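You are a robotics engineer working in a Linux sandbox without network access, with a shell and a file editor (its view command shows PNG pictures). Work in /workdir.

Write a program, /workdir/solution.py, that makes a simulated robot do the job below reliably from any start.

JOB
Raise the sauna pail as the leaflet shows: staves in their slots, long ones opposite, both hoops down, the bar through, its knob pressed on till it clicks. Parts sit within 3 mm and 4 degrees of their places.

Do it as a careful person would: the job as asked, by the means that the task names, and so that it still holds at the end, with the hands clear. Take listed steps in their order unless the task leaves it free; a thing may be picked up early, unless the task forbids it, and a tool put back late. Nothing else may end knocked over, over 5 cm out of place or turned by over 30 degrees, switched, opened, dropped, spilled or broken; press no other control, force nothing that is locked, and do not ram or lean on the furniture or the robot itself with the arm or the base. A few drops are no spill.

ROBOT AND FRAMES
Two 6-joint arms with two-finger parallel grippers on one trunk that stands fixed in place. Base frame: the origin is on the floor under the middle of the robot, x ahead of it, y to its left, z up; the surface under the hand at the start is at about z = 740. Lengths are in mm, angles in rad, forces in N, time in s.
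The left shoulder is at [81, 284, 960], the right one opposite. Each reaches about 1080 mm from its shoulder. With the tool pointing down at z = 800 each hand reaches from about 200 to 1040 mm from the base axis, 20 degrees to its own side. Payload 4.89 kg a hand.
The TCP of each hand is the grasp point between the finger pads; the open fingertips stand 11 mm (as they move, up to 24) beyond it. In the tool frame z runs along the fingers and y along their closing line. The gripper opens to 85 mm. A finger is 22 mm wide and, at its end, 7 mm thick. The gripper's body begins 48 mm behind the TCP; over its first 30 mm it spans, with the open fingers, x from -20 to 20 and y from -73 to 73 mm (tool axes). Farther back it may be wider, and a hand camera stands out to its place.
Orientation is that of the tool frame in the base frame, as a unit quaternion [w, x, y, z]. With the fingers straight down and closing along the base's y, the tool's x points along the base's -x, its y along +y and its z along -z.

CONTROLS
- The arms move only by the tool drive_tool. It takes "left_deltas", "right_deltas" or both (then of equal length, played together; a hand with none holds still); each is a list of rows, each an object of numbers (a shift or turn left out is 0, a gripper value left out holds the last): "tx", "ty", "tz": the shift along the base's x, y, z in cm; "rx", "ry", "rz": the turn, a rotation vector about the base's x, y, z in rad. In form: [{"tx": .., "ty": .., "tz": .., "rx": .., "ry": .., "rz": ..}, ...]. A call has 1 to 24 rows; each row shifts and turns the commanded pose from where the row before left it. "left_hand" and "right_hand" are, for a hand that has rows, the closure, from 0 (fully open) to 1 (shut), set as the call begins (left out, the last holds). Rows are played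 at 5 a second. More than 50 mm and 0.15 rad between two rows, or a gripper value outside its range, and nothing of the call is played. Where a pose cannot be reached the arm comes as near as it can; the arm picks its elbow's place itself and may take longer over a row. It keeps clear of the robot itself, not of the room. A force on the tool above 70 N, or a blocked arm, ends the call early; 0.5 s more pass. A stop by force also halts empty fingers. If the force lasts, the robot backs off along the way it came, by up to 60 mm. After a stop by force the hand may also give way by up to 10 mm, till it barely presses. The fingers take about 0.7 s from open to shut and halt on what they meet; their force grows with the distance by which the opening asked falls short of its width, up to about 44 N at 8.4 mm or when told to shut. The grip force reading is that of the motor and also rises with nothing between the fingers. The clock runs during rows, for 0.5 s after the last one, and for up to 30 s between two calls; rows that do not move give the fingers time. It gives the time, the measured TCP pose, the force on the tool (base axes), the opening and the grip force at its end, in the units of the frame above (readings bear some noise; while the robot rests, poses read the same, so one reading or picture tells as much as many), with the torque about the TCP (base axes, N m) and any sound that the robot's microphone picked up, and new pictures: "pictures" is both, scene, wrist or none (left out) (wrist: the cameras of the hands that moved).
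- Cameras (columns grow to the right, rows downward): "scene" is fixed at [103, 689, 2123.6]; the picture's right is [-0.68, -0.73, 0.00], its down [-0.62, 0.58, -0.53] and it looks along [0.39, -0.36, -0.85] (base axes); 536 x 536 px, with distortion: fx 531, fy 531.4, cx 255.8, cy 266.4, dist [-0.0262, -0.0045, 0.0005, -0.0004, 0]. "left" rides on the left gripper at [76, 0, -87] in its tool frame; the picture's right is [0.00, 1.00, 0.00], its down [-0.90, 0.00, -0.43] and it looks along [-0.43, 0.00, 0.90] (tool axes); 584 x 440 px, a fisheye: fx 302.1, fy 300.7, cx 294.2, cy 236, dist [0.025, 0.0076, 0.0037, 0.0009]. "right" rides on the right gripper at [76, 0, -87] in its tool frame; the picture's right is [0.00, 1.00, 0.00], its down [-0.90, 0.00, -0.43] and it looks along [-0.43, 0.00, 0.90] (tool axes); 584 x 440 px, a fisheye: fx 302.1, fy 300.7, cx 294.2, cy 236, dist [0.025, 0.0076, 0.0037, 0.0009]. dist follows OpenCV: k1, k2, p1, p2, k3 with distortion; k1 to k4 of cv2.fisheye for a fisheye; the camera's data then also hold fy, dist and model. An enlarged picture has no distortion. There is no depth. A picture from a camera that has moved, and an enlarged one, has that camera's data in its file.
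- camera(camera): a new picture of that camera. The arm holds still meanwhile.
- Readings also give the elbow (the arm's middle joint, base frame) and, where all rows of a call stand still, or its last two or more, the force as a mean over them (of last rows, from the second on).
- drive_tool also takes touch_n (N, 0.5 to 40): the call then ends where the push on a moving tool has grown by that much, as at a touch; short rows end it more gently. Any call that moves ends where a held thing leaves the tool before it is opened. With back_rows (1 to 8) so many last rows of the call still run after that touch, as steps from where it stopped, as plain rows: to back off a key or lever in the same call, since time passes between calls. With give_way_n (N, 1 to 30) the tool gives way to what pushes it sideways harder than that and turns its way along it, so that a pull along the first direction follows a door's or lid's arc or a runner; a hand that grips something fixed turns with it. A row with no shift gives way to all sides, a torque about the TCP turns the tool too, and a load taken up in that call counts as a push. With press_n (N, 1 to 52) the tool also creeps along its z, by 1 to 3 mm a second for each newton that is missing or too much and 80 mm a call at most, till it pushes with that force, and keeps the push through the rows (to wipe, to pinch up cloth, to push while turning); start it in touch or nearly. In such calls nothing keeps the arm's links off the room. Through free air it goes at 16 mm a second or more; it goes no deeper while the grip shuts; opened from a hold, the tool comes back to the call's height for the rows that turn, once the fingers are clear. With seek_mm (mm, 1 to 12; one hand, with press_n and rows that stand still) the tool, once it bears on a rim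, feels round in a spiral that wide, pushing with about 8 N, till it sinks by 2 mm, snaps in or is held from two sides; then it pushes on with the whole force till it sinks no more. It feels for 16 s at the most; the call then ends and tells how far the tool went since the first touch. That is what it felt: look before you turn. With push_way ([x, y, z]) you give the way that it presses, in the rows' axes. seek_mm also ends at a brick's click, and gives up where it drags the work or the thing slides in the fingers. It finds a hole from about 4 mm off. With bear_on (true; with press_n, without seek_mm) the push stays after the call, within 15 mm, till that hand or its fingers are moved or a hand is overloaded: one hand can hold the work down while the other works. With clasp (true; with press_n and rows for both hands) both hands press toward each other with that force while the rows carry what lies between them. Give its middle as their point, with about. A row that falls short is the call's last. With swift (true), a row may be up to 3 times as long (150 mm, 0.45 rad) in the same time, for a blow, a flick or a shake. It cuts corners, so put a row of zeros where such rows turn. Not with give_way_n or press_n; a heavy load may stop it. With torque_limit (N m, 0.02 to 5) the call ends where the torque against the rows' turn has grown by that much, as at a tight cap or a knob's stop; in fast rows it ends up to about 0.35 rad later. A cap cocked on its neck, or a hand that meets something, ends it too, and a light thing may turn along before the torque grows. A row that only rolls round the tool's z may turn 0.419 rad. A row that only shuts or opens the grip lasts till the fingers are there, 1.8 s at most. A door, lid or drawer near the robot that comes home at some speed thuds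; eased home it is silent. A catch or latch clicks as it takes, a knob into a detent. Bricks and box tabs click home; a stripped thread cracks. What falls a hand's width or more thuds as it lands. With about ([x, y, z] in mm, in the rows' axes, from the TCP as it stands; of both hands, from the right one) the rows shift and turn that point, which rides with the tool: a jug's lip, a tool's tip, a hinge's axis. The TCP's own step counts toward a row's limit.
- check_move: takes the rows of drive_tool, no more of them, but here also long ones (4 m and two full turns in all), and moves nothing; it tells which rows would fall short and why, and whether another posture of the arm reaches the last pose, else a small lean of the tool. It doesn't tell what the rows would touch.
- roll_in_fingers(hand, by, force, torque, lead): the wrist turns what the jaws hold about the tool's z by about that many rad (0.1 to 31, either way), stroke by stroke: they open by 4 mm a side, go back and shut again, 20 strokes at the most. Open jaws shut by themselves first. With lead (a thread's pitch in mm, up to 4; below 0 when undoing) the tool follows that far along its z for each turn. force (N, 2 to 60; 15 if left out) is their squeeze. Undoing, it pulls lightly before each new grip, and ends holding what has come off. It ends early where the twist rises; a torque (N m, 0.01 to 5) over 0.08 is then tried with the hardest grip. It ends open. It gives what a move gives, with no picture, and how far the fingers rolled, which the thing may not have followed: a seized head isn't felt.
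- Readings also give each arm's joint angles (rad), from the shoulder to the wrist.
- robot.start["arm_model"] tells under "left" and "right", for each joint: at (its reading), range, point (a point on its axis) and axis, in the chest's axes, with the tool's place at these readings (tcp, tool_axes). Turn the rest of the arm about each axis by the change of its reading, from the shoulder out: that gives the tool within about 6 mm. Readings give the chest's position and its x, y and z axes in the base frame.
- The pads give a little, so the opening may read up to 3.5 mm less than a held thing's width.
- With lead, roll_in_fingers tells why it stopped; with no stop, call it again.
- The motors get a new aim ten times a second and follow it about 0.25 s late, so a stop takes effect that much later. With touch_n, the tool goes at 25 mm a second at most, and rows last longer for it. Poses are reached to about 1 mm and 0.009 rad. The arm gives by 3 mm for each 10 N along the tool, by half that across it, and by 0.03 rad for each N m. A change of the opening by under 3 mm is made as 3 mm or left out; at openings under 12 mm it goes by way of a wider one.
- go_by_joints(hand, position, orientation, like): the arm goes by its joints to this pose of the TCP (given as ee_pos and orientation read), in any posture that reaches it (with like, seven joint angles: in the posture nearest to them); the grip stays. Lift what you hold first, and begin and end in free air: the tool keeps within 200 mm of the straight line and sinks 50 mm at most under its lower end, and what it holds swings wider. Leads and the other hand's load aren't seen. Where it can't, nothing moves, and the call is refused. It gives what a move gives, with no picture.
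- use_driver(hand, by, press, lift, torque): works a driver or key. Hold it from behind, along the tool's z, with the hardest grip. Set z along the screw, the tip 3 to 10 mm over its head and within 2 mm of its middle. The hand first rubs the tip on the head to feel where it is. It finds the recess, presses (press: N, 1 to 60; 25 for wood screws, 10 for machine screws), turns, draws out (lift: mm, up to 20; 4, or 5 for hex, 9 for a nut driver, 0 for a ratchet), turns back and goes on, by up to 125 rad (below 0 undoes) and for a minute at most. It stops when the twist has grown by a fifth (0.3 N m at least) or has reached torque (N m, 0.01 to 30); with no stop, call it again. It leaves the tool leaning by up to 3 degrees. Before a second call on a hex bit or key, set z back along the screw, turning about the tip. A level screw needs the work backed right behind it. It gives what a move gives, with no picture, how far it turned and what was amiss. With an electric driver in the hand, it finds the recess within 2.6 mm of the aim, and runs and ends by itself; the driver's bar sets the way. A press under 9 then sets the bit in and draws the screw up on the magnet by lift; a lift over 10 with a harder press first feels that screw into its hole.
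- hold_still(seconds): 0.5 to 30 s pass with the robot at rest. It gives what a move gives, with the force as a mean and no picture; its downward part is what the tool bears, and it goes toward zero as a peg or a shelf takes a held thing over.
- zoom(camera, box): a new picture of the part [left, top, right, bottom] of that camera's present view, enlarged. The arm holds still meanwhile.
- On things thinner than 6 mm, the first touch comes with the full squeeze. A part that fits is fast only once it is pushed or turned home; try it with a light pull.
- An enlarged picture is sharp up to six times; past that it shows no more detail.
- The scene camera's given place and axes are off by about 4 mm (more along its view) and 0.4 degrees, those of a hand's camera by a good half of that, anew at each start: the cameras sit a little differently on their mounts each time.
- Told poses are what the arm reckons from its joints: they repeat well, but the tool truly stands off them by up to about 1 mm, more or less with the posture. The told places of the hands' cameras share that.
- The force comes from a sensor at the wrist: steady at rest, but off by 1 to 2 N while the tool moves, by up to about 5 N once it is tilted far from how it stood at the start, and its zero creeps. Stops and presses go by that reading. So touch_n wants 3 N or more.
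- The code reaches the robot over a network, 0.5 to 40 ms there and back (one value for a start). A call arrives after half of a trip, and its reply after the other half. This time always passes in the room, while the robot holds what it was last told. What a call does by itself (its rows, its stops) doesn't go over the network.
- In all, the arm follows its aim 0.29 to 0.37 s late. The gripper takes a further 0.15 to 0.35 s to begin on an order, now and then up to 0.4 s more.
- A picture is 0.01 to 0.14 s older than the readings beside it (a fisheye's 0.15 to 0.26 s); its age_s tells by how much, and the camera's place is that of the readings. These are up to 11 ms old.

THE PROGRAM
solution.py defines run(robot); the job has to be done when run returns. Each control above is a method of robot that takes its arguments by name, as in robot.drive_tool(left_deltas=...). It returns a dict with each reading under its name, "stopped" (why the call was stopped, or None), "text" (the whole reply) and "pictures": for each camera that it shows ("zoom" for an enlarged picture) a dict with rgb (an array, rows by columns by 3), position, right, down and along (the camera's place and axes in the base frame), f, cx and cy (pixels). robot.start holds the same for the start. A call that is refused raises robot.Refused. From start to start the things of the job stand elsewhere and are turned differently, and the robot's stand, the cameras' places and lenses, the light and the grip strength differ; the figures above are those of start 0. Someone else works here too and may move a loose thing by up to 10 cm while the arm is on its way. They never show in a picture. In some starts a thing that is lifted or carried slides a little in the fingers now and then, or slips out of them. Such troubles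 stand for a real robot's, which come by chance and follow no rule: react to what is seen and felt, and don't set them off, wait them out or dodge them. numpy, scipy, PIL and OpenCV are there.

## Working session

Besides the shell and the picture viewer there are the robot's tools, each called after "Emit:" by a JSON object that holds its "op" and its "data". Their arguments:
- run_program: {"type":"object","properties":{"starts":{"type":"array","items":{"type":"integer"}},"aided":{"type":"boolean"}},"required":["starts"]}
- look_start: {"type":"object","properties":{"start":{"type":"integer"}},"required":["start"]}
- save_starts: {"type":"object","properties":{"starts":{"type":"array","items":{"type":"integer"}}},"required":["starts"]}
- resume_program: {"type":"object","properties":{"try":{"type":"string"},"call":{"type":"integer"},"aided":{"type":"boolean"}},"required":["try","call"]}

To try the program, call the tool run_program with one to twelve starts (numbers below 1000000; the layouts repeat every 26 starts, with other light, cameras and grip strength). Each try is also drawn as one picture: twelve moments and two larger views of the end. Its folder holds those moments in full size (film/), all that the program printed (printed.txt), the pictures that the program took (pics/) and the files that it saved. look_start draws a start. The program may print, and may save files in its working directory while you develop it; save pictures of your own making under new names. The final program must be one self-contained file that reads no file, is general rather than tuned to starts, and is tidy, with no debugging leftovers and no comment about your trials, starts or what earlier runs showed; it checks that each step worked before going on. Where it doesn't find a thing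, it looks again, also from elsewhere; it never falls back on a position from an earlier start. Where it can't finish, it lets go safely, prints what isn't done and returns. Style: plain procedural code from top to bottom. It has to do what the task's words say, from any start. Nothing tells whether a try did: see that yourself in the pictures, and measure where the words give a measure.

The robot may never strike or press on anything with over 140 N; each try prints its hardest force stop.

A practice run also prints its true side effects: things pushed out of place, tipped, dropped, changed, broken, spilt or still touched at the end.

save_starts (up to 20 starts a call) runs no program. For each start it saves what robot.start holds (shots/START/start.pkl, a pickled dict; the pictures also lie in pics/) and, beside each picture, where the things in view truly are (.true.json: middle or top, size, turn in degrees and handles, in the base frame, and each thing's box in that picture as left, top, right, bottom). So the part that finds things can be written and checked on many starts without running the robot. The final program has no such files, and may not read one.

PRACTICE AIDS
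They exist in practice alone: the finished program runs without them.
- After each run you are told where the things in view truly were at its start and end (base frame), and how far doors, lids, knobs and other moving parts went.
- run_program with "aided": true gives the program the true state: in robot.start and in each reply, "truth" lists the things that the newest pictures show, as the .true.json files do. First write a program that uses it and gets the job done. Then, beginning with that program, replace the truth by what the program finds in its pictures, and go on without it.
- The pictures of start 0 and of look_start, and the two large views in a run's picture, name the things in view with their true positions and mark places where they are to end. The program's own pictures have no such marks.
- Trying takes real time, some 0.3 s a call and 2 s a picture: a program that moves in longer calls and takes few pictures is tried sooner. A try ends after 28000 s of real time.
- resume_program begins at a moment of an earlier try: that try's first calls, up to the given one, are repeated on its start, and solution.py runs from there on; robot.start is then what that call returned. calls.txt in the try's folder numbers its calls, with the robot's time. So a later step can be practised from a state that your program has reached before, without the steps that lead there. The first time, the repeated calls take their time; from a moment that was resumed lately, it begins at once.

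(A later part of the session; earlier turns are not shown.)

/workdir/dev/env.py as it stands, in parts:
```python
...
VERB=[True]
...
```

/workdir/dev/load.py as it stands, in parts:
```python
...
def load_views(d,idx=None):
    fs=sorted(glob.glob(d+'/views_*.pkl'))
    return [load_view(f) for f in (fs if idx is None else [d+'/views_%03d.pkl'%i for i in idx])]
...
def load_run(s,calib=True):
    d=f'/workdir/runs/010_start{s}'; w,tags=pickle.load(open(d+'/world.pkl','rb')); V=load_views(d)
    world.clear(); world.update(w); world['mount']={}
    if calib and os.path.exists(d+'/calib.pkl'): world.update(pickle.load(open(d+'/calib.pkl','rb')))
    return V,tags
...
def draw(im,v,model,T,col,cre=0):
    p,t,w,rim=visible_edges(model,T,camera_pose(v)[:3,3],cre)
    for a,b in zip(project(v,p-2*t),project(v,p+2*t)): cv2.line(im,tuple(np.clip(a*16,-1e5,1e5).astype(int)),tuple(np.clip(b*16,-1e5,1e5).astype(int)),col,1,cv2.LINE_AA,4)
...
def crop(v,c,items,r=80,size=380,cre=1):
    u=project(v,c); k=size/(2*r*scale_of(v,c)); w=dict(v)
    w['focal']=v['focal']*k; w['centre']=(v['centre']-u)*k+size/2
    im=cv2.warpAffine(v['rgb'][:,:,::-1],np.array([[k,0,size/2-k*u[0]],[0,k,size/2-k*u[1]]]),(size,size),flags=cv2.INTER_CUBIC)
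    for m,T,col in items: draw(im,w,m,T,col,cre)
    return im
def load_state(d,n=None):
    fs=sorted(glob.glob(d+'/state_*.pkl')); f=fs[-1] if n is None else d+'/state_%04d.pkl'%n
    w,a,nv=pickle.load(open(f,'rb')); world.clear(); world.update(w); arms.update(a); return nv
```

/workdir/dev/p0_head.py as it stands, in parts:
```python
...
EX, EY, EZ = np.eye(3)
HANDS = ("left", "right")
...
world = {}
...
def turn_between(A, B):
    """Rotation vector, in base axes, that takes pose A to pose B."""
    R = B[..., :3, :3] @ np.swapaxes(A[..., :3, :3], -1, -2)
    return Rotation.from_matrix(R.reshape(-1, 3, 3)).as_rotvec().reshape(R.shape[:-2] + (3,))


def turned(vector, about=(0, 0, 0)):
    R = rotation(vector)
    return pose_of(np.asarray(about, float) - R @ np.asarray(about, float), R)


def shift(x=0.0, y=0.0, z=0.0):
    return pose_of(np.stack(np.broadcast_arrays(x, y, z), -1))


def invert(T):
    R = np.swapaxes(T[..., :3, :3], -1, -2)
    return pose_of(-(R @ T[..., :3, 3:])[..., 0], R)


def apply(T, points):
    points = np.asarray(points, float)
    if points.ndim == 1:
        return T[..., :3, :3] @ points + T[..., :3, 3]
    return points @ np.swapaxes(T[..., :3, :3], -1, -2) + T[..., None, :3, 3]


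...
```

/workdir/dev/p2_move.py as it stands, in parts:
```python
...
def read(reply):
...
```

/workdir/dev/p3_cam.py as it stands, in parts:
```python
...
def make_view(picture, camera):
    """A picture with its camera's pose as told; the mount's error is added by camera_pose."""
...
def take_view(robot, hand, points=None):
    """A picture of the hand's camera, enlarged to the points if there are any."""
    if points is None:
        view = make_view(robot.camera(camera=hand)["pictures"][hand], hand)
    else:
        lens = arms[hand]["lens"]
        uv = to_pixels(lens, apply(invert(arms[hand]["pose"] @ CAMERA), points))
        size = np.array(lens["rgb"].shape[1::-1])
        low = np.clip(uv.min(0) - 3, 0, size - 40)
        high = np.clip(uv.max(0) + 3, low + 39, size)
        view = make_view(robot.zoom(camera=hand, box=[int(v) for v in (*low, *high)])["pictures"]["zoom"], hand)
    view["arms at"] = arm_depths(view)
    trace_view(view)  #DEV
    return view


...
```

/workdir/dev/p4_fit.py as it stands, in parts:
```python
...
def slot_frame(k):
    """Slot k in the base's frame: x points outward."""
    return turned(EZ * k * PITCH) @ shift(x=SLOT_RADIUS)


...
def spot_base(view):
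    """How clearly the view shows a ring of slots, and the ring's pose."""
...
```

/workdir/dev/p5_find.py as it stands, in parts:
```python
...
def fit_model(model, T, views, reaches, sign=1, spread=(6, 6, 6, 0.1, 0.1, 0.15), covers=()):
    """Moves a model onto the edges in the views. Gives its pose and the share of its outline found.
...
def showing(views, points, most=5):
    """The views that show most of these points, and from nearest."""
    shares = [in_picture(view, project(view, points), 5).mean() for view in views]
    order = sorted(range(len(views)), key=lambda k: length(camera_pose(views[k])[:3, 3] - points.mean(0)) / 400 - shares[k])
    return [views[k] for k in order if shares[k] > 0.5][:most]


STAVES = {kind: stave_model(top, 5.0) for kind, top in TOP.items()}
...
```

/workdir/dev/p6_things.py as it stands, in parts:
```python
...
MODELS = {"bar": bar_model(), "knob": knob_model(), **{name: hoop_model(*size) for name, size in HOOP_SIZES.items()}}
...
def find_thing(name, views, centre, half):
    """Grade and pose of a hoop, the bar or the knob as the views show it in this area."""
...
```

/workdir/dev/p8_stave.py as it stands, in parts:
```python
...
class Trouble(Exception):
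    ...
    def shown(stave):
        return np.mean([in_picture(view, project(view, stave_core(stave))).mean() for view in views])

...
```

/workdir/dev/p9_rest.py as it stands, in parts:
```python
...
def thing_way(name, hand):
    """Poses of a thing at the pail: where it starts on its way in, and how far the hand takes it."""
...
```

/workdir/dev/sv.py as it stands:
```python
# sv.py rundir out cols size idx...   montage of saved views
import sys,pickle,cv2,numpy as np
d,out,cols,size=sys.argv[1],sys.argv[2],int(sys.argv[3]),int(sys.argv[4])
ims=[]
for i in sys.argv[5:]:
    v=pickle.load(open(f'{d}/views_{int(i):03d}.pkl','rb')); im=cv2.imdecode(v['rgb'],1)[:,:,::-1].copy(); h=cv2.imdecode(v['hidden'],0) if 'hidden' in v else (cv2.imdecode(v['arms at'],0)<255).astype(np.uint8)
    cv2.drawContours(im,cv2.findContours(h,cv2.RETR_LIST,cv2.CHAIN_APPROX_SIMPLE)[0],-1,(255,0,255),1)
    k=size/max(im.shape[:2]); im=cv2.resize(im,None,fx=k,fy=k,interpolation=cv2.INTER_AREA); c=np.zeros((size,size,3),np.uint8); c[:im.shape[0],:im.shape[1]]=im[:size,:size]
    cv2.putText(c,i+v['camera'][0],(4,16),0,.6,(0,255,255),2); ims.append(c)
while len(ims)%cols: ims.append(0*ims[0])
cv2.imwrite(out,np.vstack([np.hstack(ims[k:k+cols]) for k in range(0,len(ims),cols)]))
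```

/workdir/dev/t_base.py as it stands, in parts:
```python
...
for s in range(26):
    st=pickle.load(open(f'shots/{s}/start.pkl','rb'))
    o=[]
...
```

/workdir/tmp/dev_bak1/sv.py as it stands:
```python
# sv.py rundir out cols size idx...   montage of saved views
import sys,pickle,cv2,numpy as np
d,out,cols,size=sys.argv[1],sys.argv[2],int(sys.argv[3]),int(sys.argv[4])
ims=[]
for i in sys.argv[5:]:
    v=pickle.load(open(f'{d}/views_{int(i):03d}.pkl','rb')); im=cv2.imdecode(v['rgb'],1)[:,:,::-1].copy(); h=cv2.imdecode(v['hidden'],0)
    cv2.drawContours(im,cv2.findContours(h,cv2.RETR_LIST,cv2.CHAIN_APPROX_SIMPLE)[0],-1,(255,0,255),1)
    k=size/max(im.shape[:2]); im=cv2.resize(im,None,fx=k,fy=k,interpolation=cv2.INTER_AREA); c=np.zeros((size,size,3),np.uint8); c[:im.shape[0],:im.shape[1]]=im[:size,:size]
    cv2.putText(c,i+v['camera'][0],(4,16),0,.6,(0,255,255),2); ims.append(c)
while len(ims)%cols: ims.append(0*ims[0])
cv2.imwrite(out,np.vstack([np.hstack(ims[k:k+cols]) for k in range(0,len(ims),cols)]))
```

```bash
cd /workdir; cat runs/014_start19/log.txt | cut -c1-230 | grep -v "press \[" | head -90; grep "press \[" runs/014_start19/log.txt | cut -c1-200 | head -30; ls runs/014_start19; sed -n 1,140p dev/p5_find.py
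```

```text
[1154.5|   7|   1] thing wide 0.92 (array([582.49, 253.03, 740.93]), array([-0.  ,  0.01,  1.  ])) [0.92 0.  ]
[1154.5|   7|   1] pick left wide [582.49 253.11 753.43] 1.0 (array([ 0.  , -0.01, -1.  ]), array([-0.56,  0.83, -0.01])) 26.5
[1157.8|  11|   1]    check view 4 0.86 [ 0.01  0.46 -0.  ]
[1162.4|  15|   1]    shut 4.9 [0.1 0.2 0.9]
[1165.2|  19|   1] bring wide left 0.6 [618.56 -81.74 902.74] [-0.  0. -1.] [ 0.55  0.7   1.24  1.93  1.57 -1.21]
[1174.9|  33|   1] held left left views 5 wide 0.62 [-0.11  1.84 -2.02] [ 0.36 -0.13  0.  ] w 4.9
[1180.9|  40|   1]    down 184.0 0.0 [ -0.37   0.8  186.4 ] [0.  0.4 0.2] [-0.04  0.03 -0.02] 813
[1180.9|  40|   1]       trim [ 0.38 -0.8   0.  ] [0.  0.4 0.2]
[1182.0|  41|   1]       trim [ 0.48 -0.8   0.  ] [0.  0.5 0.2]
[1183.2|  43|   1]       trim [-0.32  0.1   0.  ] [0.1 0.3 0.3]
[1185.1|  45|   1]    down 159.0 0.0 [ -0.11  -0.77 161.14] [0.3 0.4 0.1] [-0.03  0.09 -0.01] 816
[1185.1|  45|   1]       trim [0.1  0.77 0.  ] [0.3 0.4 0.1]
[1186.2|  46|   1]       trim [-0.43 -0.08  0.  ] [0.3 0.2 0.2]
[1188.7|  49|   1]    down 119.0 0.0 [  0.47  -0.03 121.88] [0.1 0.  0.2] [ 0.02  0.06 -0.01] 818
[1188.7|  49|   1]       trim [-0.48  0.03  0.  ] [0.1 0.  0.2]
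[1190.6|  51|   1]    down 91.22277868448478 0.0 [ 0.59  0.17 94.48] [ 0.2 -0.2  0.1] [ 0.05  0.07 -0.01] 819
[1208.8|  73|   2] thing narrow 0.88 (array([ 577.4 , -314.17,  738.44]), array([0., 0., 1.])) [0.88 0.  ]
[1208.8|  73|   2] pick right narrow [ 577.41 -314.17  745.94] 0.8 (array([-0., -0., -1.]), array([-0.38, -0.92,  0.  ])) 26.5
[1213.0|  77|   2]    check view 14 0.81 [0.35 0.18 0.36]
[1217.5|  81|   2]    shut 4.9 [1.2 0.7 1. ]
[1220.1|  85|   2] bring narrow right 0.5 [ 759.88 -175.22  898.73] [-0. -0. -1.] [ 0.15  0.68  1.28  1.96  1.57 -0.44]
[1224.2|  93|   3] held right right views 15 narrow 0.71 [-0.75 -1.3   0.81] [ 0.37 -0.31 -0.  ] w 4.9
[1226.8|  96|   3]    down 184.0 0.0 [ -0.01  -0.15 184.18] [1.3 0.8 0.1] [-0.13  0.16  0.04] 848
[1226.8|  96|   3]       trim [0.01 0.15 0.  ] [1.3 0.8 0.1]
[1228.7|  99|   3]    down 159.0 0.0 [  0.2   -0.26 158.88] [0.8 0.4 0.6] [-0.07  0.09  0.02] 849
[1228.7|  99|   3]       trim [-0.2   0.26  0.  ] [0.8 0.4 0.6]
[1231.0| 102|   3]    down 119.0 0.0 [  0.21  -0.17 119.18] [0.6 1.6 0.6] [-0.24  0.06  0.02] 850
[1231.0| 102|   3]       trim [-0.21  0.17  0.  ] [0.6 1.6 0.6]
[1232.3| 103|   3]    down 107.44009730860412 0.0 [  0.32  -0.37 107.38] [0.8 1.1 0.8] [-0.16  0.11  0.03] 851
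[1251.9| 127|   4] thing bar 0.76 (array([535.  ,   0.1 , 760.95]), array([-0., -1., -0.])) [0.76 0.66 0.45 0.39]
[1251.9| 127|   4] pick left bar [534.79 -84.9  760.56] 1.2 (array([-0.  , -0.25, -0.97]), array([ 0.  ,  0.97, -0.25])) 46.0
[1260.4| 135|   4]    check view 24 0.61 [ 0.97 -0.72  0.27]
[1265.0| 140|   4]    shut 25.5 [0.2 0.2 0.6]
[1267.7| 143|   4] bring bar left 0.6 [709.91   4.99 939.58] [-0.   -0.25 -0.97] [ 0.32  0.65  1.26  1.99  1.33 -1.24]
[1271.0| 149|   4] held left left views 25 bar 0.69 [-0.2  -0.17  1.25] [ 0.16 -0.1  -0.  ] w 25.5
[1273.4| 151|   4]       trim [ 0.87  0.   -2.21] [-0.1  0.3 -0.2]
[1274.5| 153|   4]       trim [-0.23  0.   -0.21] [-0.3  0.2  0. ]
[1276.2| 156|   4]    hole 0 [0. 0.] left 0.0 [-0.31  0.46 15.99] [0.4 0.9 0.1] [-0.09  0.07 -0.04] 883
[1283.6| 180|   4]       trim [ 0.5   0.   -3.09] [ 0.3  0.6 -0.1]
[1284.7| 182|   4]       trim [-0.01  0.   -2.07] [0.3 0.5 1. ]
[1285.9| 186|   4]       trim [ 0.09  0.   -0.27] [0.4 0.5 1.4]
[1287.6| 194|   4]    hole 1 [0. 0.] left 0.0 [  0.99   0.44 178.53] [ 0.   4.5 -0.2] [ 0.    0.05 -0.06] 888
[1288.8| 199|   4]    touched left left 10.3 [-0.6  4.5  0.3]
[1288.8| 199|   4]    home 10.349669479907572 [-1.22  0.6  -6.99] [-0.6  4.5  0.3]
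[1299.3| 214|   5] thing knob 0.96 (array([ 537.8 , -488.66,  740.12]), array([-0.,  0.,  1.])) [0.96 0.95 0.7  0.68]
[1299.3| 214|   5] pick right knob [ 537.78 -488.66  750.12] 1.6 (array([-0.27,  0.65, -0.71]), array([-0.27,  0.65,  0.71])) 48.0
[1302.7| 217|   5]    check view 30 0.98 [-0.41  0.26  0.05]
[1308.1| 222|   5]    shut 25.5 [0.2 1.4 0.7]
[1310.7| 226|   5] bring knob right 1.1 [ 709.83 -213.95  932.02] [ 0.    0.71 -0.71] [-0.15  0.51  1.63  2.    0.8  -1.78]
[1315.4| 234|   5] held right right views 31 knob 0.87 [ 0.34 -0.21  0.27] [-1.51 -0.24  0.  ] w 25.5
[1320.9| 245|   5]    touched left left 16.6 [0.1 1.2 0.1]
[1320.9| 245|   5]    backed 16.5919855349188 [-0.63 13.53 -1.31] [0.1 1.2 0.1]
[1322.8| 253|   5]       trim [-0.62  0.    0.59] [-0.6 -0.2  0.1]
[1324.0| 257|   5]       trim [ 0.08  0.   -0.51] [-0.4  0.2 -0.8]
[1325.2| 263|   5]    touched right left 13.5 [-0.9  1.  -0.4]
[1350.5| 407|   5]    TEXT ['heard: thud'] {'right_hand': 0.5294117647058824}
[1325.2| 263|   5]    press [-0.11  0.22 -0.45] [-0.9  1.  -0.4] left [ 0.5  0.7 -0.1] [ 0.5  0.9 -0.2] 25.5
[1326.1| 267|   5]    press [-0.21 -0.28 -0.65] [-1.   0.7 -0.5] left [0.5 0.7 0. ] [ 0.4  0.7 -0.1] 25.5
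[1327.0| 271|   5]    press [-0.19 -0.25 -1.14] [-1.5 -2.4 -0.4] left [0.5 0.9 0. ] [0.6 4.4 0.1] 25.5
[1328.0| 275|   5]    press [-0.11 -0.42 -1.35] [-1.2 -3.8 -0.6] left [0.2 0.9 0. ] [0.6 5.9 0.3] 25.5
[1328.9| 279|   5]    press [-0.06 -0.32 -1.72] [-1.2 -6.3 -0.5] left [0.8 1.  0.1] [0.4 8.6 0.4] 25.5
[1329.8| 284|   5]    press [-0.01 -0.22 -1.69] [-1.2 -7.1 -1.3] left [0.8 1.  0.2] [0.4 9.8 0.6] 25.5
[1330.7| 289|   5]    press [-0.04  0.18 -1.86] [ -1.3 -10.7  -1.1] left [1.  1.  0.3] [ 0.4 13.6  0.8] 25.5
[1331.6| 294|   5]    press [-0.09 -0.17 -2.23] [ -0.7 -11.4  -1.6] left [1.  1.6 0.1] [ 0.1 14.2  1. ] 25.5
[1332.6| 298|   5]    press [-0.06  0.1  -2.71] [ -1.4 -13.8  -1.9] left [1.3 1.2 0.3] [ 0.1 17.5  1. ] 25.5
[1333.5| 303|   5]    press [-0.06  0.2  -2.81] [ -1.3 -14.2  -1.9] left [1.3 1.1 0. ] [ 0.1 18.1  1.3] 25.5
[1334.4| 307|   5]    press [-0.03  0.27 -3.29] [ -1.  -16.7  -1.9] left [1.5 0.7 0.1] [-0.1 21.1  1.6] 25.5
[1335.3| 314|   5]    press [-0.08  0.53 -3.56] [ -1.1 -17.3  -1.9] left [1.5 0.9 0.1] [ 0.  21.8  1.7] 25.5
[1336.2| 320|   5]    press [-0.18  0.13 -4.06] [ -0.3 -19.4  -2.8] left [1.3 0.9 0.1] [ 0.1 23.9  1.8] 25.5
[1337.2| 326|   5]    press [-0.25  0.21 -4.85] [ -0.6 -20.8  -2.4] left [2.  0.8 0.3] [ 0.2 26.3  2. ] 25.5
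[1338.1| 331|   5]    press [-0.35  0.46 -4.94] [ -0.6 -22.1  -2.4] left [2.1 0.7 0.3] [ 0.1 27.9  2.1] 25.9
[1339.0| 337|   5]    press [-0.4   0.75 -5.42] [ -0.4 -24.7  -3.3] left [2.4 1.1 0.3] [-0.3 30.9  3.4] 25.5
[1339.9| 344|   5]    press [-0.4   0.42 -5.71] [ -0.4 -26.8  -1.5] left [2.5 1.1 0.3] [-0.3 32.5  4. ] 25.5
[1340.8| 349|   5]    press [-0.33  0.65 -5.78] [ -0.5 -29.4  -1.3] left [2.8 1.2 0.7] [-0.6 35.9  3.7] 25.5
[1341.8| 355|   5]    press [-0.43  0.72 -6.28] [ -0.5 -31.1  -1.6] left [3.  1.2 0.7] [-0.2 38.   3.7] 25.5
[1342.7| 360|   5]    press [-0.38  1.01 -6.15] [ -0.9 -33.3  -1.8] left [3.2 1.  0.8] [-0.4 41.3  3.5] 25.5
[1343.6| 365|   5]    press [-0.4   1.25 -6.15] [ -0.5 -34.7  -1.7] left [3.  0.7 0.8] [-0.5 43.2  3.8] 25.5
[1344.5| 370|   5]    press [-0.32  1.08 -6.7 ] [ -0.7 -36.8  -1.9] left [3.  1.2 0.8] [-0.6 44.7  3.8] 25.5
[1345.5| 376|   5]    press [-0.32  1.08 -6.8 ] [ -0.7 -38.4  -2.3] left [3.1 1.1 0.9] [-0.6 47.1  3.8] 25.5
[1346.4| 382|   5]    press [-0.37  1.34 -7.07] [ -0.7 -42.1  -2.4] left [3.7 1.  0.8] [-0.8 51.1  3.8] 25.5
[1347.3| 388|   5]    press [-0.37  1.44 -6.97] [ -0.5 -42.8  -3.1] left [3.4 0.9 0.8] [-0.5 52.2  4.1] 25.5
[1348.2| 394|   5]    press [-0.39  1.76 -7.23] [ -0.3 -45.5  -2.4] left [3.9 1.1 0.9] [-0.7 55.1  4.5] 25.5
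calls.txt
film
film.png
log.txt
pics
printed.txt
solution.py
state_0829.pkl
state_0861.pkl
state_0891.pkl
state_0908.pkl
views_001.pkl
views_002.pkl
views_003.pkl
views_004.pkl
views_005.pkl
views_006.pkl
views_007.pkl
views_008.pkl
views_009.pkl
views_010.pkl
views_011.pkl
views_012.pkl
views_013.pkl
views_014.pkl
views_015.pkl
views_016.pkl
views_017.pkl
views_018.pkl
views_019.pkl
views_020.pkl
views_021.pkl
views_022.pkl
views_023.pkl
views_024.pkl
views_025.pkl
views_026.pkl
views_027.pkl
views_028.pkl
views_029.pkl
views_030.pkl
views_031.pkl
views_032.pkl
views_033.pkl
views_034.pkl
views_035.pkl
views_036.pkl
# ---------------------------------------------------------------- models of the parts
def solid(pieces, spacing):
    """A body of convex pieces, each given by its corners: its planes and points along its edges."""
    planes = [np.unique(ConvexHull(corners).equations.round(4), axis=0) for corners in pieces]
    edges = []
    for corners, faces in zip(pieces, planes):
        on = np.abs(corners @ faces[:, :3].T + faces[:, 3]) < 0.05
        for a, b in itertools.combinations(range(len(faces)), 2):
            ends = corners[on[:, a] & on[:, b]]
            if len(ends) == 2:
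                points, tangents = outline(ends, spacing, closed=False)
                share = length(ends[1] - ends[0]) / len(points) / spacing
                edges += [(p, t, faces[[a, b], :3], share) for p, t in zip(points, tangents)]
    points, tangents, normals, shares = map(np.array, zip(*edges))
    beside = points[:, None] + 0.3 * normals - 0.05 * unit(normals[:, ::-1] - normals)
    buried = np.any([(beside @ faces[:, :3].T + faces[:, 3] < 0.01).all(2).any(1) for faces in planes], 0)
    return {"planes": planes, "corners": np.concatenate(pieces), "points": points[~buried],
            "tangents": tangents[~buried], "normals": normals[~buried], "shares": shares[~buried]}


def stave_section(radius, z):
    """Corners of a stave's cross-section where its outer face has this radius."""
    outer = [(radius - SLOT_RADIUS, 0, z)]
    outer += [(0.9813 * radius - SLOT_RADIUS, side * (0.1953 * radius - 0.27), z) for side in (-1, 1)]
    return outer + [(-7, side * 14.77, z) for side in (-1, 1)]


def stave_model(top, spacing):
    tenon = [(a * x, b * y, z) for x, y, z in ((4, 9.75, 0), (4, 9.75, 2.5 - TENON), (2.5, 8.25, -TENON))
             for a in (-1, 1) for b in (-1, 1)]
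    lower = stave_section(91, 0) + stave_section(91, STEP)
    upper = stave_section(88, STEP) + stave_section(88, top - 8)[:3] + stave_section(83, top)
    model = solid([np.array(piece, float) for piece in (tenon, lower, upper)], spacing)
    model["shares"] *= np.where(np.abs(model["tangents"][:, 2]) < 0.9, 2, 1) * np.where(model["points"][:, 2] < 0, 1.5, 1)
    return model


def depth_in(model, T, points):
    """How deep points lie inside the model at pose T; negative outside."""
    local = apply(invert(T), points)
    return np.max([-(local @ faces[:, :3].T + faces[:, 3]).max(-1) for faces in model["planes"]], 0)


def blocked(model, points, ways, margin=0.0):
    """Which rays, from points along ways in the model's frame, come within the margin of it."""
    hit = np.zeros(len(points), bool)
    for faces in model["planes"]:
        rate = ways @ faces[:, :3].T + 1e-9
        t = (margin - points @ faces[:, :3].T - faces[:, 3]) / rate
        hit |= np.where(rate < 0, t, 0).max(1) < np.where(rate > 0, t, np.inf).min(1)
    return hit


def visible_edges(model, T, eye, creases=0.0):
    """Points, tangents and weights of the edges seen from eye, and which are on the outline.

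    The tangents run so that the body lies towards the normals that edge_hits gives.
    """
    sight = unit(apply(invert(T), eye) - model["points"])
    facing = (model["normals"] * sight[:, None]).sum(2)
    rim = facing.min(1) <= 0
    sharp = (facing.min(1) > 0.2) & ((model["normals"][:, 0] * model["normals"][:, 1]).sum(1) < 0.9)
    k = np.flatnonzero((facing.max(1) > 0) & (rim | (sharp & (creases > 0))))
    outward = unit(model["normals"][k].sum(1))
    clear = ~blocked(model, model["points"][k] + 0.3 * outward, sight[k])
    k, outward = k[clear], outward[clear]
    tangents = model["tangents"][k]
    across = np.cross(sight[k], tangents)
    tangents = tangents * np.sign((across * outward).sum(1))[:, None]
    weights = model["shares"][k] * length(across) * np.where(rim[k], 1, creases)
    return apply(T, model["points"][k]), tangents @ T[:3, :3].T, weights, rim[k]


def fit_model(model, T, views, reaches, sign=1, spread=(6, 6, 6, 0.1, 0.1, 0.15), covers=()):
    """Moves a model onto the edges in the views. Gives its pose and the share of its outline found.

    Edges are sought within each of the reaches in turn; covers are models with poses that may hide them.
    """
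    pivot = pose_of((model["corners"].min(0) + model["corners"].max(0)) / 2)
    for reach in reaches:
        hits, unseen = [], 0.0
        for view in views:
            eye, scale = camera_pose(view)[:3, 3], scale_of(view, (T @ pivot)[:3, 3])
            points, tangents, weights, rim = visible_edges(model, T, eye, 0.5 * (reach < 2))
            uv = project(view, points)
            shown = in_sight(view, points, uv, 5)
            for cover, pose in covers:
                shown &= ~blocked(cover, apply(invert(pose), points), (eye - points) @ pose[:3, :3], 1.0)
            unseen += weights[rim & ~shown].sum()
            if shown.sum() > 5:
                found, normal, firm = edge_hits(view, points[shown], tangents[shown], reach * scale + 1, sign * rim[shown])
                local = apply(invert(T @ pivot), points[shown])
                hits.append((view, local, found, normal, scale, weights[shown], firm, rim[shown]))
        if not hits:
            return T, 0.0

        def misses(x):
            moved = T @ pivot @ nudge(x)
            return np.concatenate([((project(view, apply(moved, local)) - found) * normal).sum(1) / scale
                                   for view, local, found, normal, scale, *_ in hits])

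        weights, firm, rim = (np.concatenate([hit[k] for hit in hits]) for k in (5, 6, 7))
        x = solve(misses, weights * firm / reach, np.zeros(6), np.array(spread, float), 0.8 * reach)
        miss, T = misses(x), T @ pivot @ nudge(x) @ invert(pivot)
    met = weights * firm / (1 + miss ** 2)
    missed = (weights - met) * np.where(rim, 1, 0.15)
    return T, met.sum() / (met.sum() + missed.sum() + 0.3 * unseen)


def showing(views, points, most=5):
    """The views that show most of these points, and from nearest."""
    shares = [in_picture(view, project(view, points), 5).mean() for view in views]
    order = sorted(range(len(views)), key=lambda k: length(camera_pose(views[k])[:3, 3] - points.mean(0)) / 400 - shares[k])
    return [views[k] for k in order if shares[k] > 0.5][:most]


STAVES = {kind: stave_model(top, 5.0) for kind, top in TOP.items()}
ROUGH_STAVES = {kind: stave_model(top, 9.0) for kind, top in TOP.items()}
FLIPS = ((1, 1, 1), (-1, -1, 1), (1, -1, -1), (-1, 1, -1))


def stave_middle(kind):
    return np.array([0, 0, (TOP[kind] - TENON) / 2])


# ---------------------------------------------------------------- finding staves
PLAN_LEVEL, PLAN_STEP, PLAN_TURNS = TABLE + 15, 1.25, 48


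def warmth(rgb):
    """Near zero on the bench's top and on paper, above 0.3 on wood."""
    rgb = rgb.astype(np.float32) + 15
    return np.log(rgb[..., 0] / rgb[..., 2])


def plan_view(view, centre, radius):
    """The view laid flat on the bench, with the strength of its edges in 16 directions."""
    low = np.round(centre[:2]) - 5 * (radius // 5)
    points = level_grid(low, low + 10 * (radius // 5), PLAN_LEVEL, PLAN_STEP)
    uv = project(view, points)
```

```bash
cd /workdir; python3 dev/sv.py runs/014_start19 tmp/a.png 3 520 25 26 31 33 34 35; cat runs/014_start19/calls.txt | sed -n 78,102p | cut -c1-260; cat dev/env.py
```

```text
78 126.6 s drive_tool
79 127.9 s drive_tool
80 129.5 s drive_tool
81 131.2 s drive_tool
82 131.2 s zoom
83 133.0 s drive_tool
84 133.0 s zoom
85 135.4 s drive_tool
86 135.4 s zoom
87 140.3 s drive_tool
88 141.4 s drive_tool
89 141.4 s zoom
90 142.4 s drive_tool
91 144.5 s drive_tool
92 146.5 s drive_tool
93 147.8 s drive_tool
94 149.2 s drive_tool
95 153.8 s drive_tool
96 153.8 s zoom
97 153.9 s zoom
98 155.1 s drive_tool
99 157.4 s drive_tool
100 158.7 s drive_tool
101 160.3 s drive_tool
102 161.6 s drive_tool
for f in ('p0_head','p1_kin','p2_move','p3_cam','p4_fit','load'): exec(open(f'/workdir/dev/{f}.py').read())
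import os,time
for f in ('p5_find','p6_things','p7_plan','p8_stave','p9_rest'):
    if os.path.exists(f'/workdir/dev/{f}.py'): exec(open(f'/workdir/dev/{f}.py').read())
VERB=[True]
def trace(*a):
    if VERB[0]: print(*a)
world['mount']={}
for h in HANDS: arms[h]={'root':np.array([60,420*SIDE[h],960.]),'load':np.zeros((0,4)),'width':85.}
```

View /workdir/tmp/a.png

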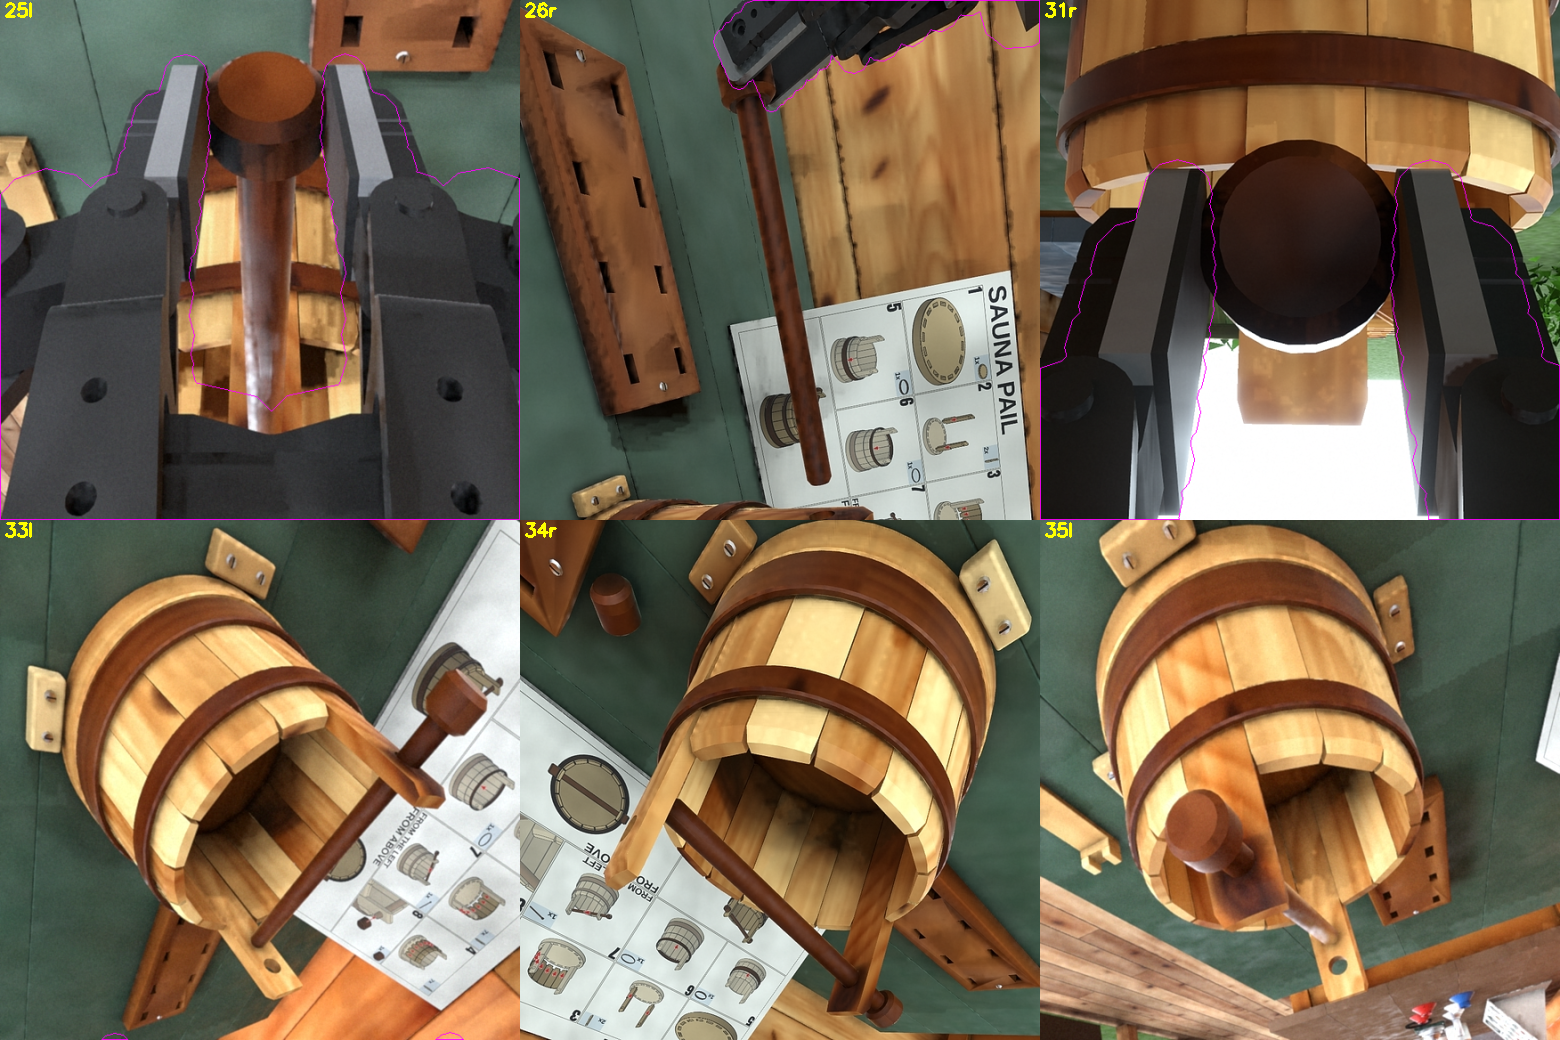

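```bash
cd /workdir; cat > tmp/t1.py <<'E'
exec(open('/workdir/dev/env.py').read())
d='/workdir/runs/014_start19'
load_state(d,908)
V=load_views(d,[33,34,35,36])
B=world['base']; print(world['bases']['left'][:3,3],world['bases']['right'][:3,3])
home=thing_way('bar','left')[1]
best=None
for a in (0.05,0.1,0.15):
  for y in (10,16,22):
    T0=shift(y=y)@turned(a*EX,apply(home,5*EZ))@home
    T,g=fit_model(MODELS['bar'],T0,V,(5,3,1.8,1.0),0,(6,6,6,.1,.1,.001))
    if best is None or g>best[1]: best=(T,g)
T,g=best
print(g,apply(invert(B),T[:3,3]),apply(invert(B),apply(T,188*EZ)))
items=[(MODELS['bar'],T,(0,255,0))]
for k in (4,12):
    S0=B@slot_frame(k)
    S,g=fit_model(STAVES['long'],S0,V,(5,3,1.8,1.0),0,(1,1,1,.05,.05,.02))
    print(k,g,(invert(S0)@S)[:3,3],apply(invert(S0)@S,154.5*EZ),np.degrees(turn_between(np.eye(4),invert(S0)@S)))
    items.append((STAVES['long'],S,(255,255,0)))
ims=[]
for v in V:
    im=shown(v,False)
    for m,P,c in items: draw(im,v,m,P,c)
    ims.append(im)
cv2.imwrite('tmp/a.png',np.hstack(ims[:3]))
E
python3 tmp/t1.py; grep -n "" runs/014_start19/calls.txt | sed -n 878,895p; ls runs/014_start19/film
```

```text
[ 710.17 -100.95  764.02] [709.84 -99.65 763.6 ]
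0.616737325378054 [  1.23 108.52 156.66] [  0.83 -77.63 130.36]
4 0.6028242432157591 [-0.93  0.77 -0.97] [ -2.31  -0.17 153.52] [ 0.35 -0.51 -1.1 ]
12 0.5702759351456705 [ 0.77 -0.21 -1.43] [  3.53   0.98 153.04] [-0.44  1.03  0.54]
878:878 1271.0 s zoom
879:879 1271.1 s zoom
880:880 1272.0 s drive_tool
881:881 1273.4 s drive_tool
882:882 1274.5 s drive_tool
883:883 1276.2 s drive_tool
884:884 1281.9 s drive_tool
885:885 1283.6 s drive_tool
886:886 1284.7 s drive_tool
887:887 1285.9 s drive_tool
888:888 1287.6 s drive_tool
889:889 1288.8 s drive_tool
890:890 1290.5 s drive_tool
891:891 1292.0 s drive_tool
892:892 1295.0 s drive_tool
893:893 1295.0 s zoom
894:894 1297.6 s drive_tool
895:895 1297.7 s zoom
00_1148s.png
01_1148s.png
02_1209s.png
03_1209s.png
04_1209s.png
05_1273s.png
06_1273s.png
07_1341s.png
08_1341s.png
09_1341s.png
10_1367s.png
11_1367s.png
```

View /workdir/tmp/a.png

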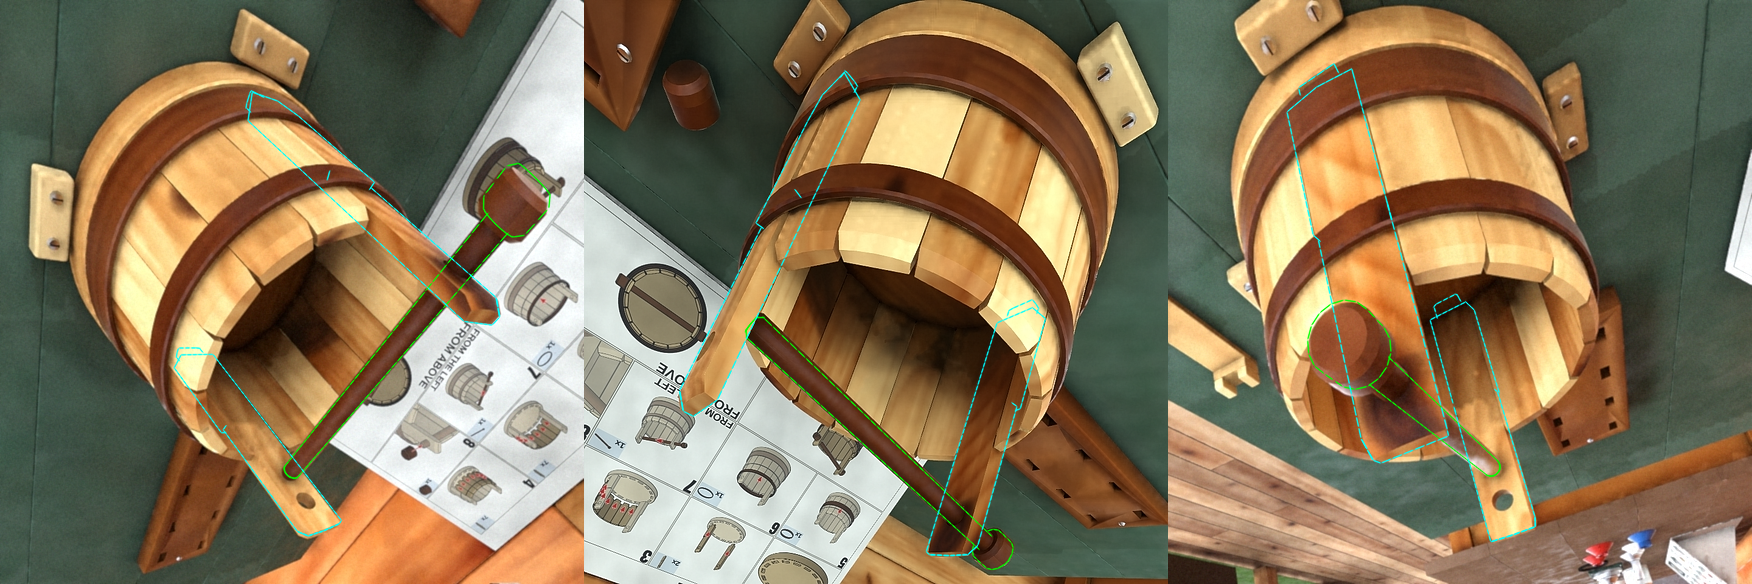

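```bash
cd /workdir; cat > tmp/t2.py <<'E'
exec(open('/workdir/dev/env.py').read())
ims=[]
for s in range(26):
    st=pickle.load(open(f'shots/{s}/start.pkl','rb'))
    L={h:make_view(st['pictures'][h],h) for h in HANDS}
    B=max((spot_base(L[h]) for h in HANDS),key=lambda f:f[0])[1]
    v=L['right']
    c=B[:3,3]+[-150,-390,-14]
    ims.append(crop(v,c,[],r=130,size=220)); cv2.putText(ims[-1],str(s),(3,14),0,.5,(0,255,255),1)
while len(ims)%7: ims.append(0*ims[0])
cv2.imwrite('tmp/a.png',np.vstack([np.hstack(ims[k:k+7]) for k in range(0,len(ims),7)]))
E
python3 tmp/t2.py
```

```text
(no output)
```

View /workdir/tmp/a.png

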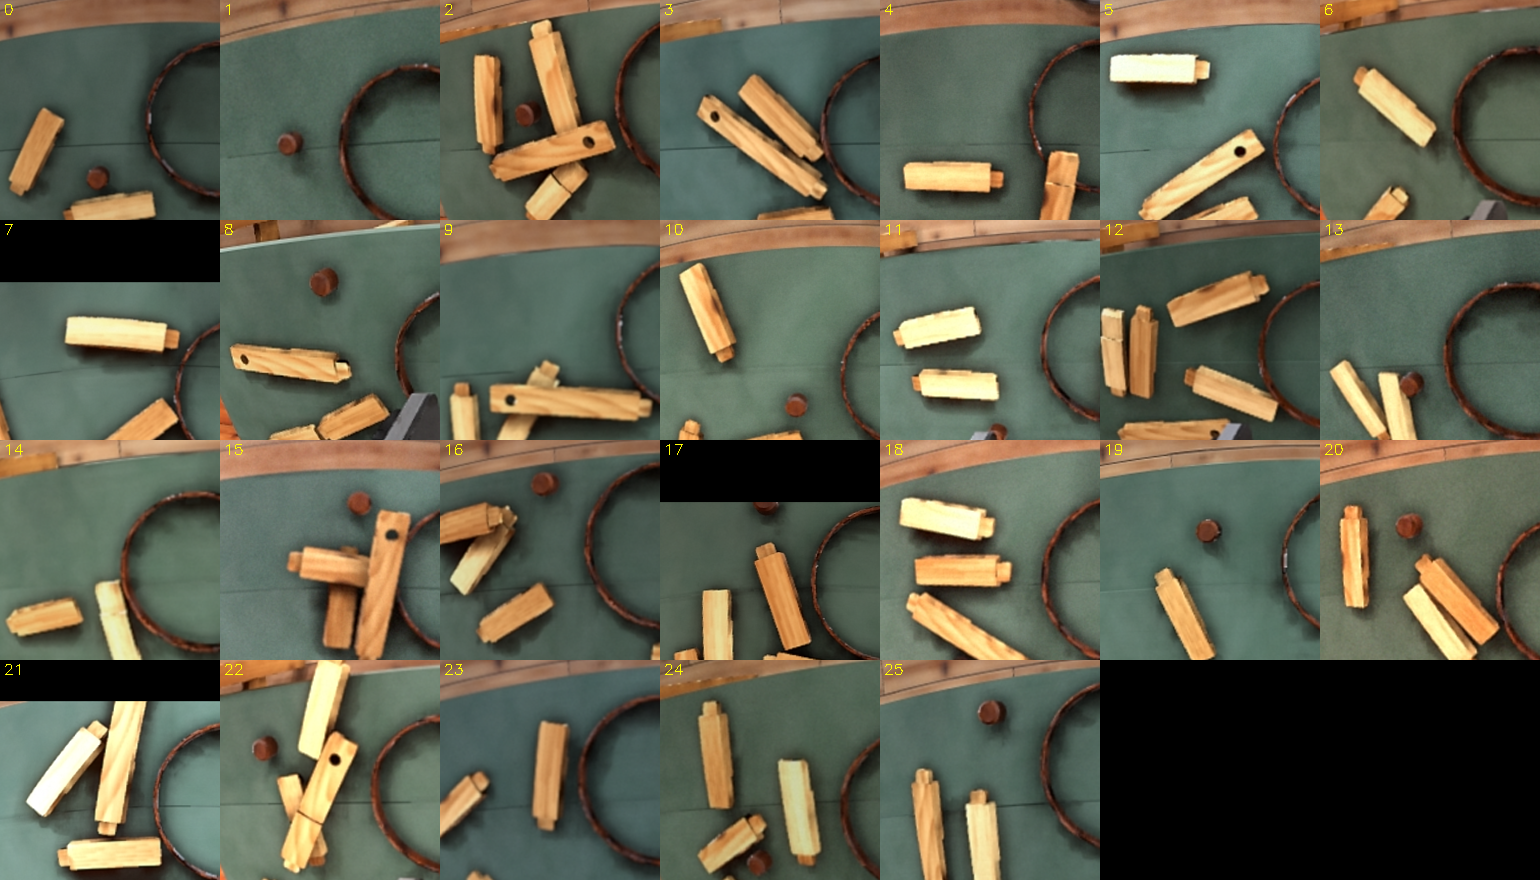

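```bash
cd /workdir; cat dev/t_things.py | head -30; cat > tmp/t3.py <<'E'
exec(open('/workdir/dev/env.py').read())
VERB[0]=False
ims=[]
d='/workdir/runs/014_start19'
load_state(d,908)
for v in load_views(d,[27,28,29,30,31,32]):
    im=shown(v,False); ims.append(cv2.resize(im,(260,260),interpolation=cv2.INTER_AREA))
for s in SV:
    V,tags=load_run(s)
    w=pickle.load(open(f'tmp/world{s}.pkl','rb')); world.update(w)
    world.setdefault('things',{})
    views=[v for v,g in zip(V,tags) if g[0]=='survey']
    g,T=find_thing('bar',views,world['base'][:3,3]+60*EX,np.array([360,680])); world['things']['bar']=T
    g,T=find_thing('knob',views,world['base'][:3,3]+60*EX,np.array([360,680]))
    print(s,round(g,2),None if T is None else (T[:3,3]-world['base'][:3,3],T[:3,2]))
    if T is not None and T[2,2]<0.9:
        c=apply(T,10*EZ)
        for v in showing(views,c[None],3): ims.append(crop(v,c,[],r=30,size=260))
while len(ims)%6: ims.append(0*ims[0])
cv2.imwrite('tmp/a.png',np.vstack([np.hstack(ims[k:k+6]) for k in range(0,len(ims),6)]))
E
python3 tmp/t3.py
```

```text
exec(open('/workdir/dev/env.py').read())
for s in map(int,sys.argv[1:]):
    V,tags=load_run(s); t=time.time(); print('start',s)
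    world['staves']=pickle.load(open(f'/workdir/tmp/found{s}.pkl','rb'))[1]
    find_fixed(V[:24]); t1=time.time(); th={}
    for n in MODELS: th[n]=find_thing(n,V[:24],world['base'][:3,3]+60*EX,np.array([360,680]))[1]
    print('bench',world['bench'].min(0)-world['base'][:2,3],world['bench'].max(0)-world['base'][:2,3],round(t1-t),round(time.time()-t1))
    world['things']=th; pickle.dump(dict(world),open(f'/workdir/tmp/world{s}.pkl','wb'))
0 0.81 (array([ -66.74, -411.62,  -24.34]), array([-0.  ,  0.01,  1.  ]))
1 0.71 (array([-114.47, -448.33,  -24.55]), array([-0.07,  0.01,  1.  ]))
2 0.82 (array([-149.37, -418.64,  -23.99]), array([-0.01, -0.  ,  1.  ]))
4 0.82 (array([  15.61, -490.38,  -22.  ]), array([ 0.  , -0.01,  1.  ]))
7 0.79 (array([ 161.86, -459.36,  -23.62]), array([-0.,  0.,  1.]))
9 0.68 (array([ 146.35, -248.99,  -19.79]), array([-0.28,  0.17,  0.94]))
14 0.79 (array([  73.93, -465.09,  -23.64]), array([-0.04,  0.01,  1.  ]))
15 0.73 (array([-208.32, -349.38,  -23.5 ]), array([ 0.  , -0.03,  1.  ]))
19 0.85 (array([-172.16, -387.85,  -23.73]), array([-0.01, -0.01,  1.  ]))
23 0.73 (array([ 150.64, -483.92,  -24.12]), array([-0.06, -0.01,  1.  ]))
```

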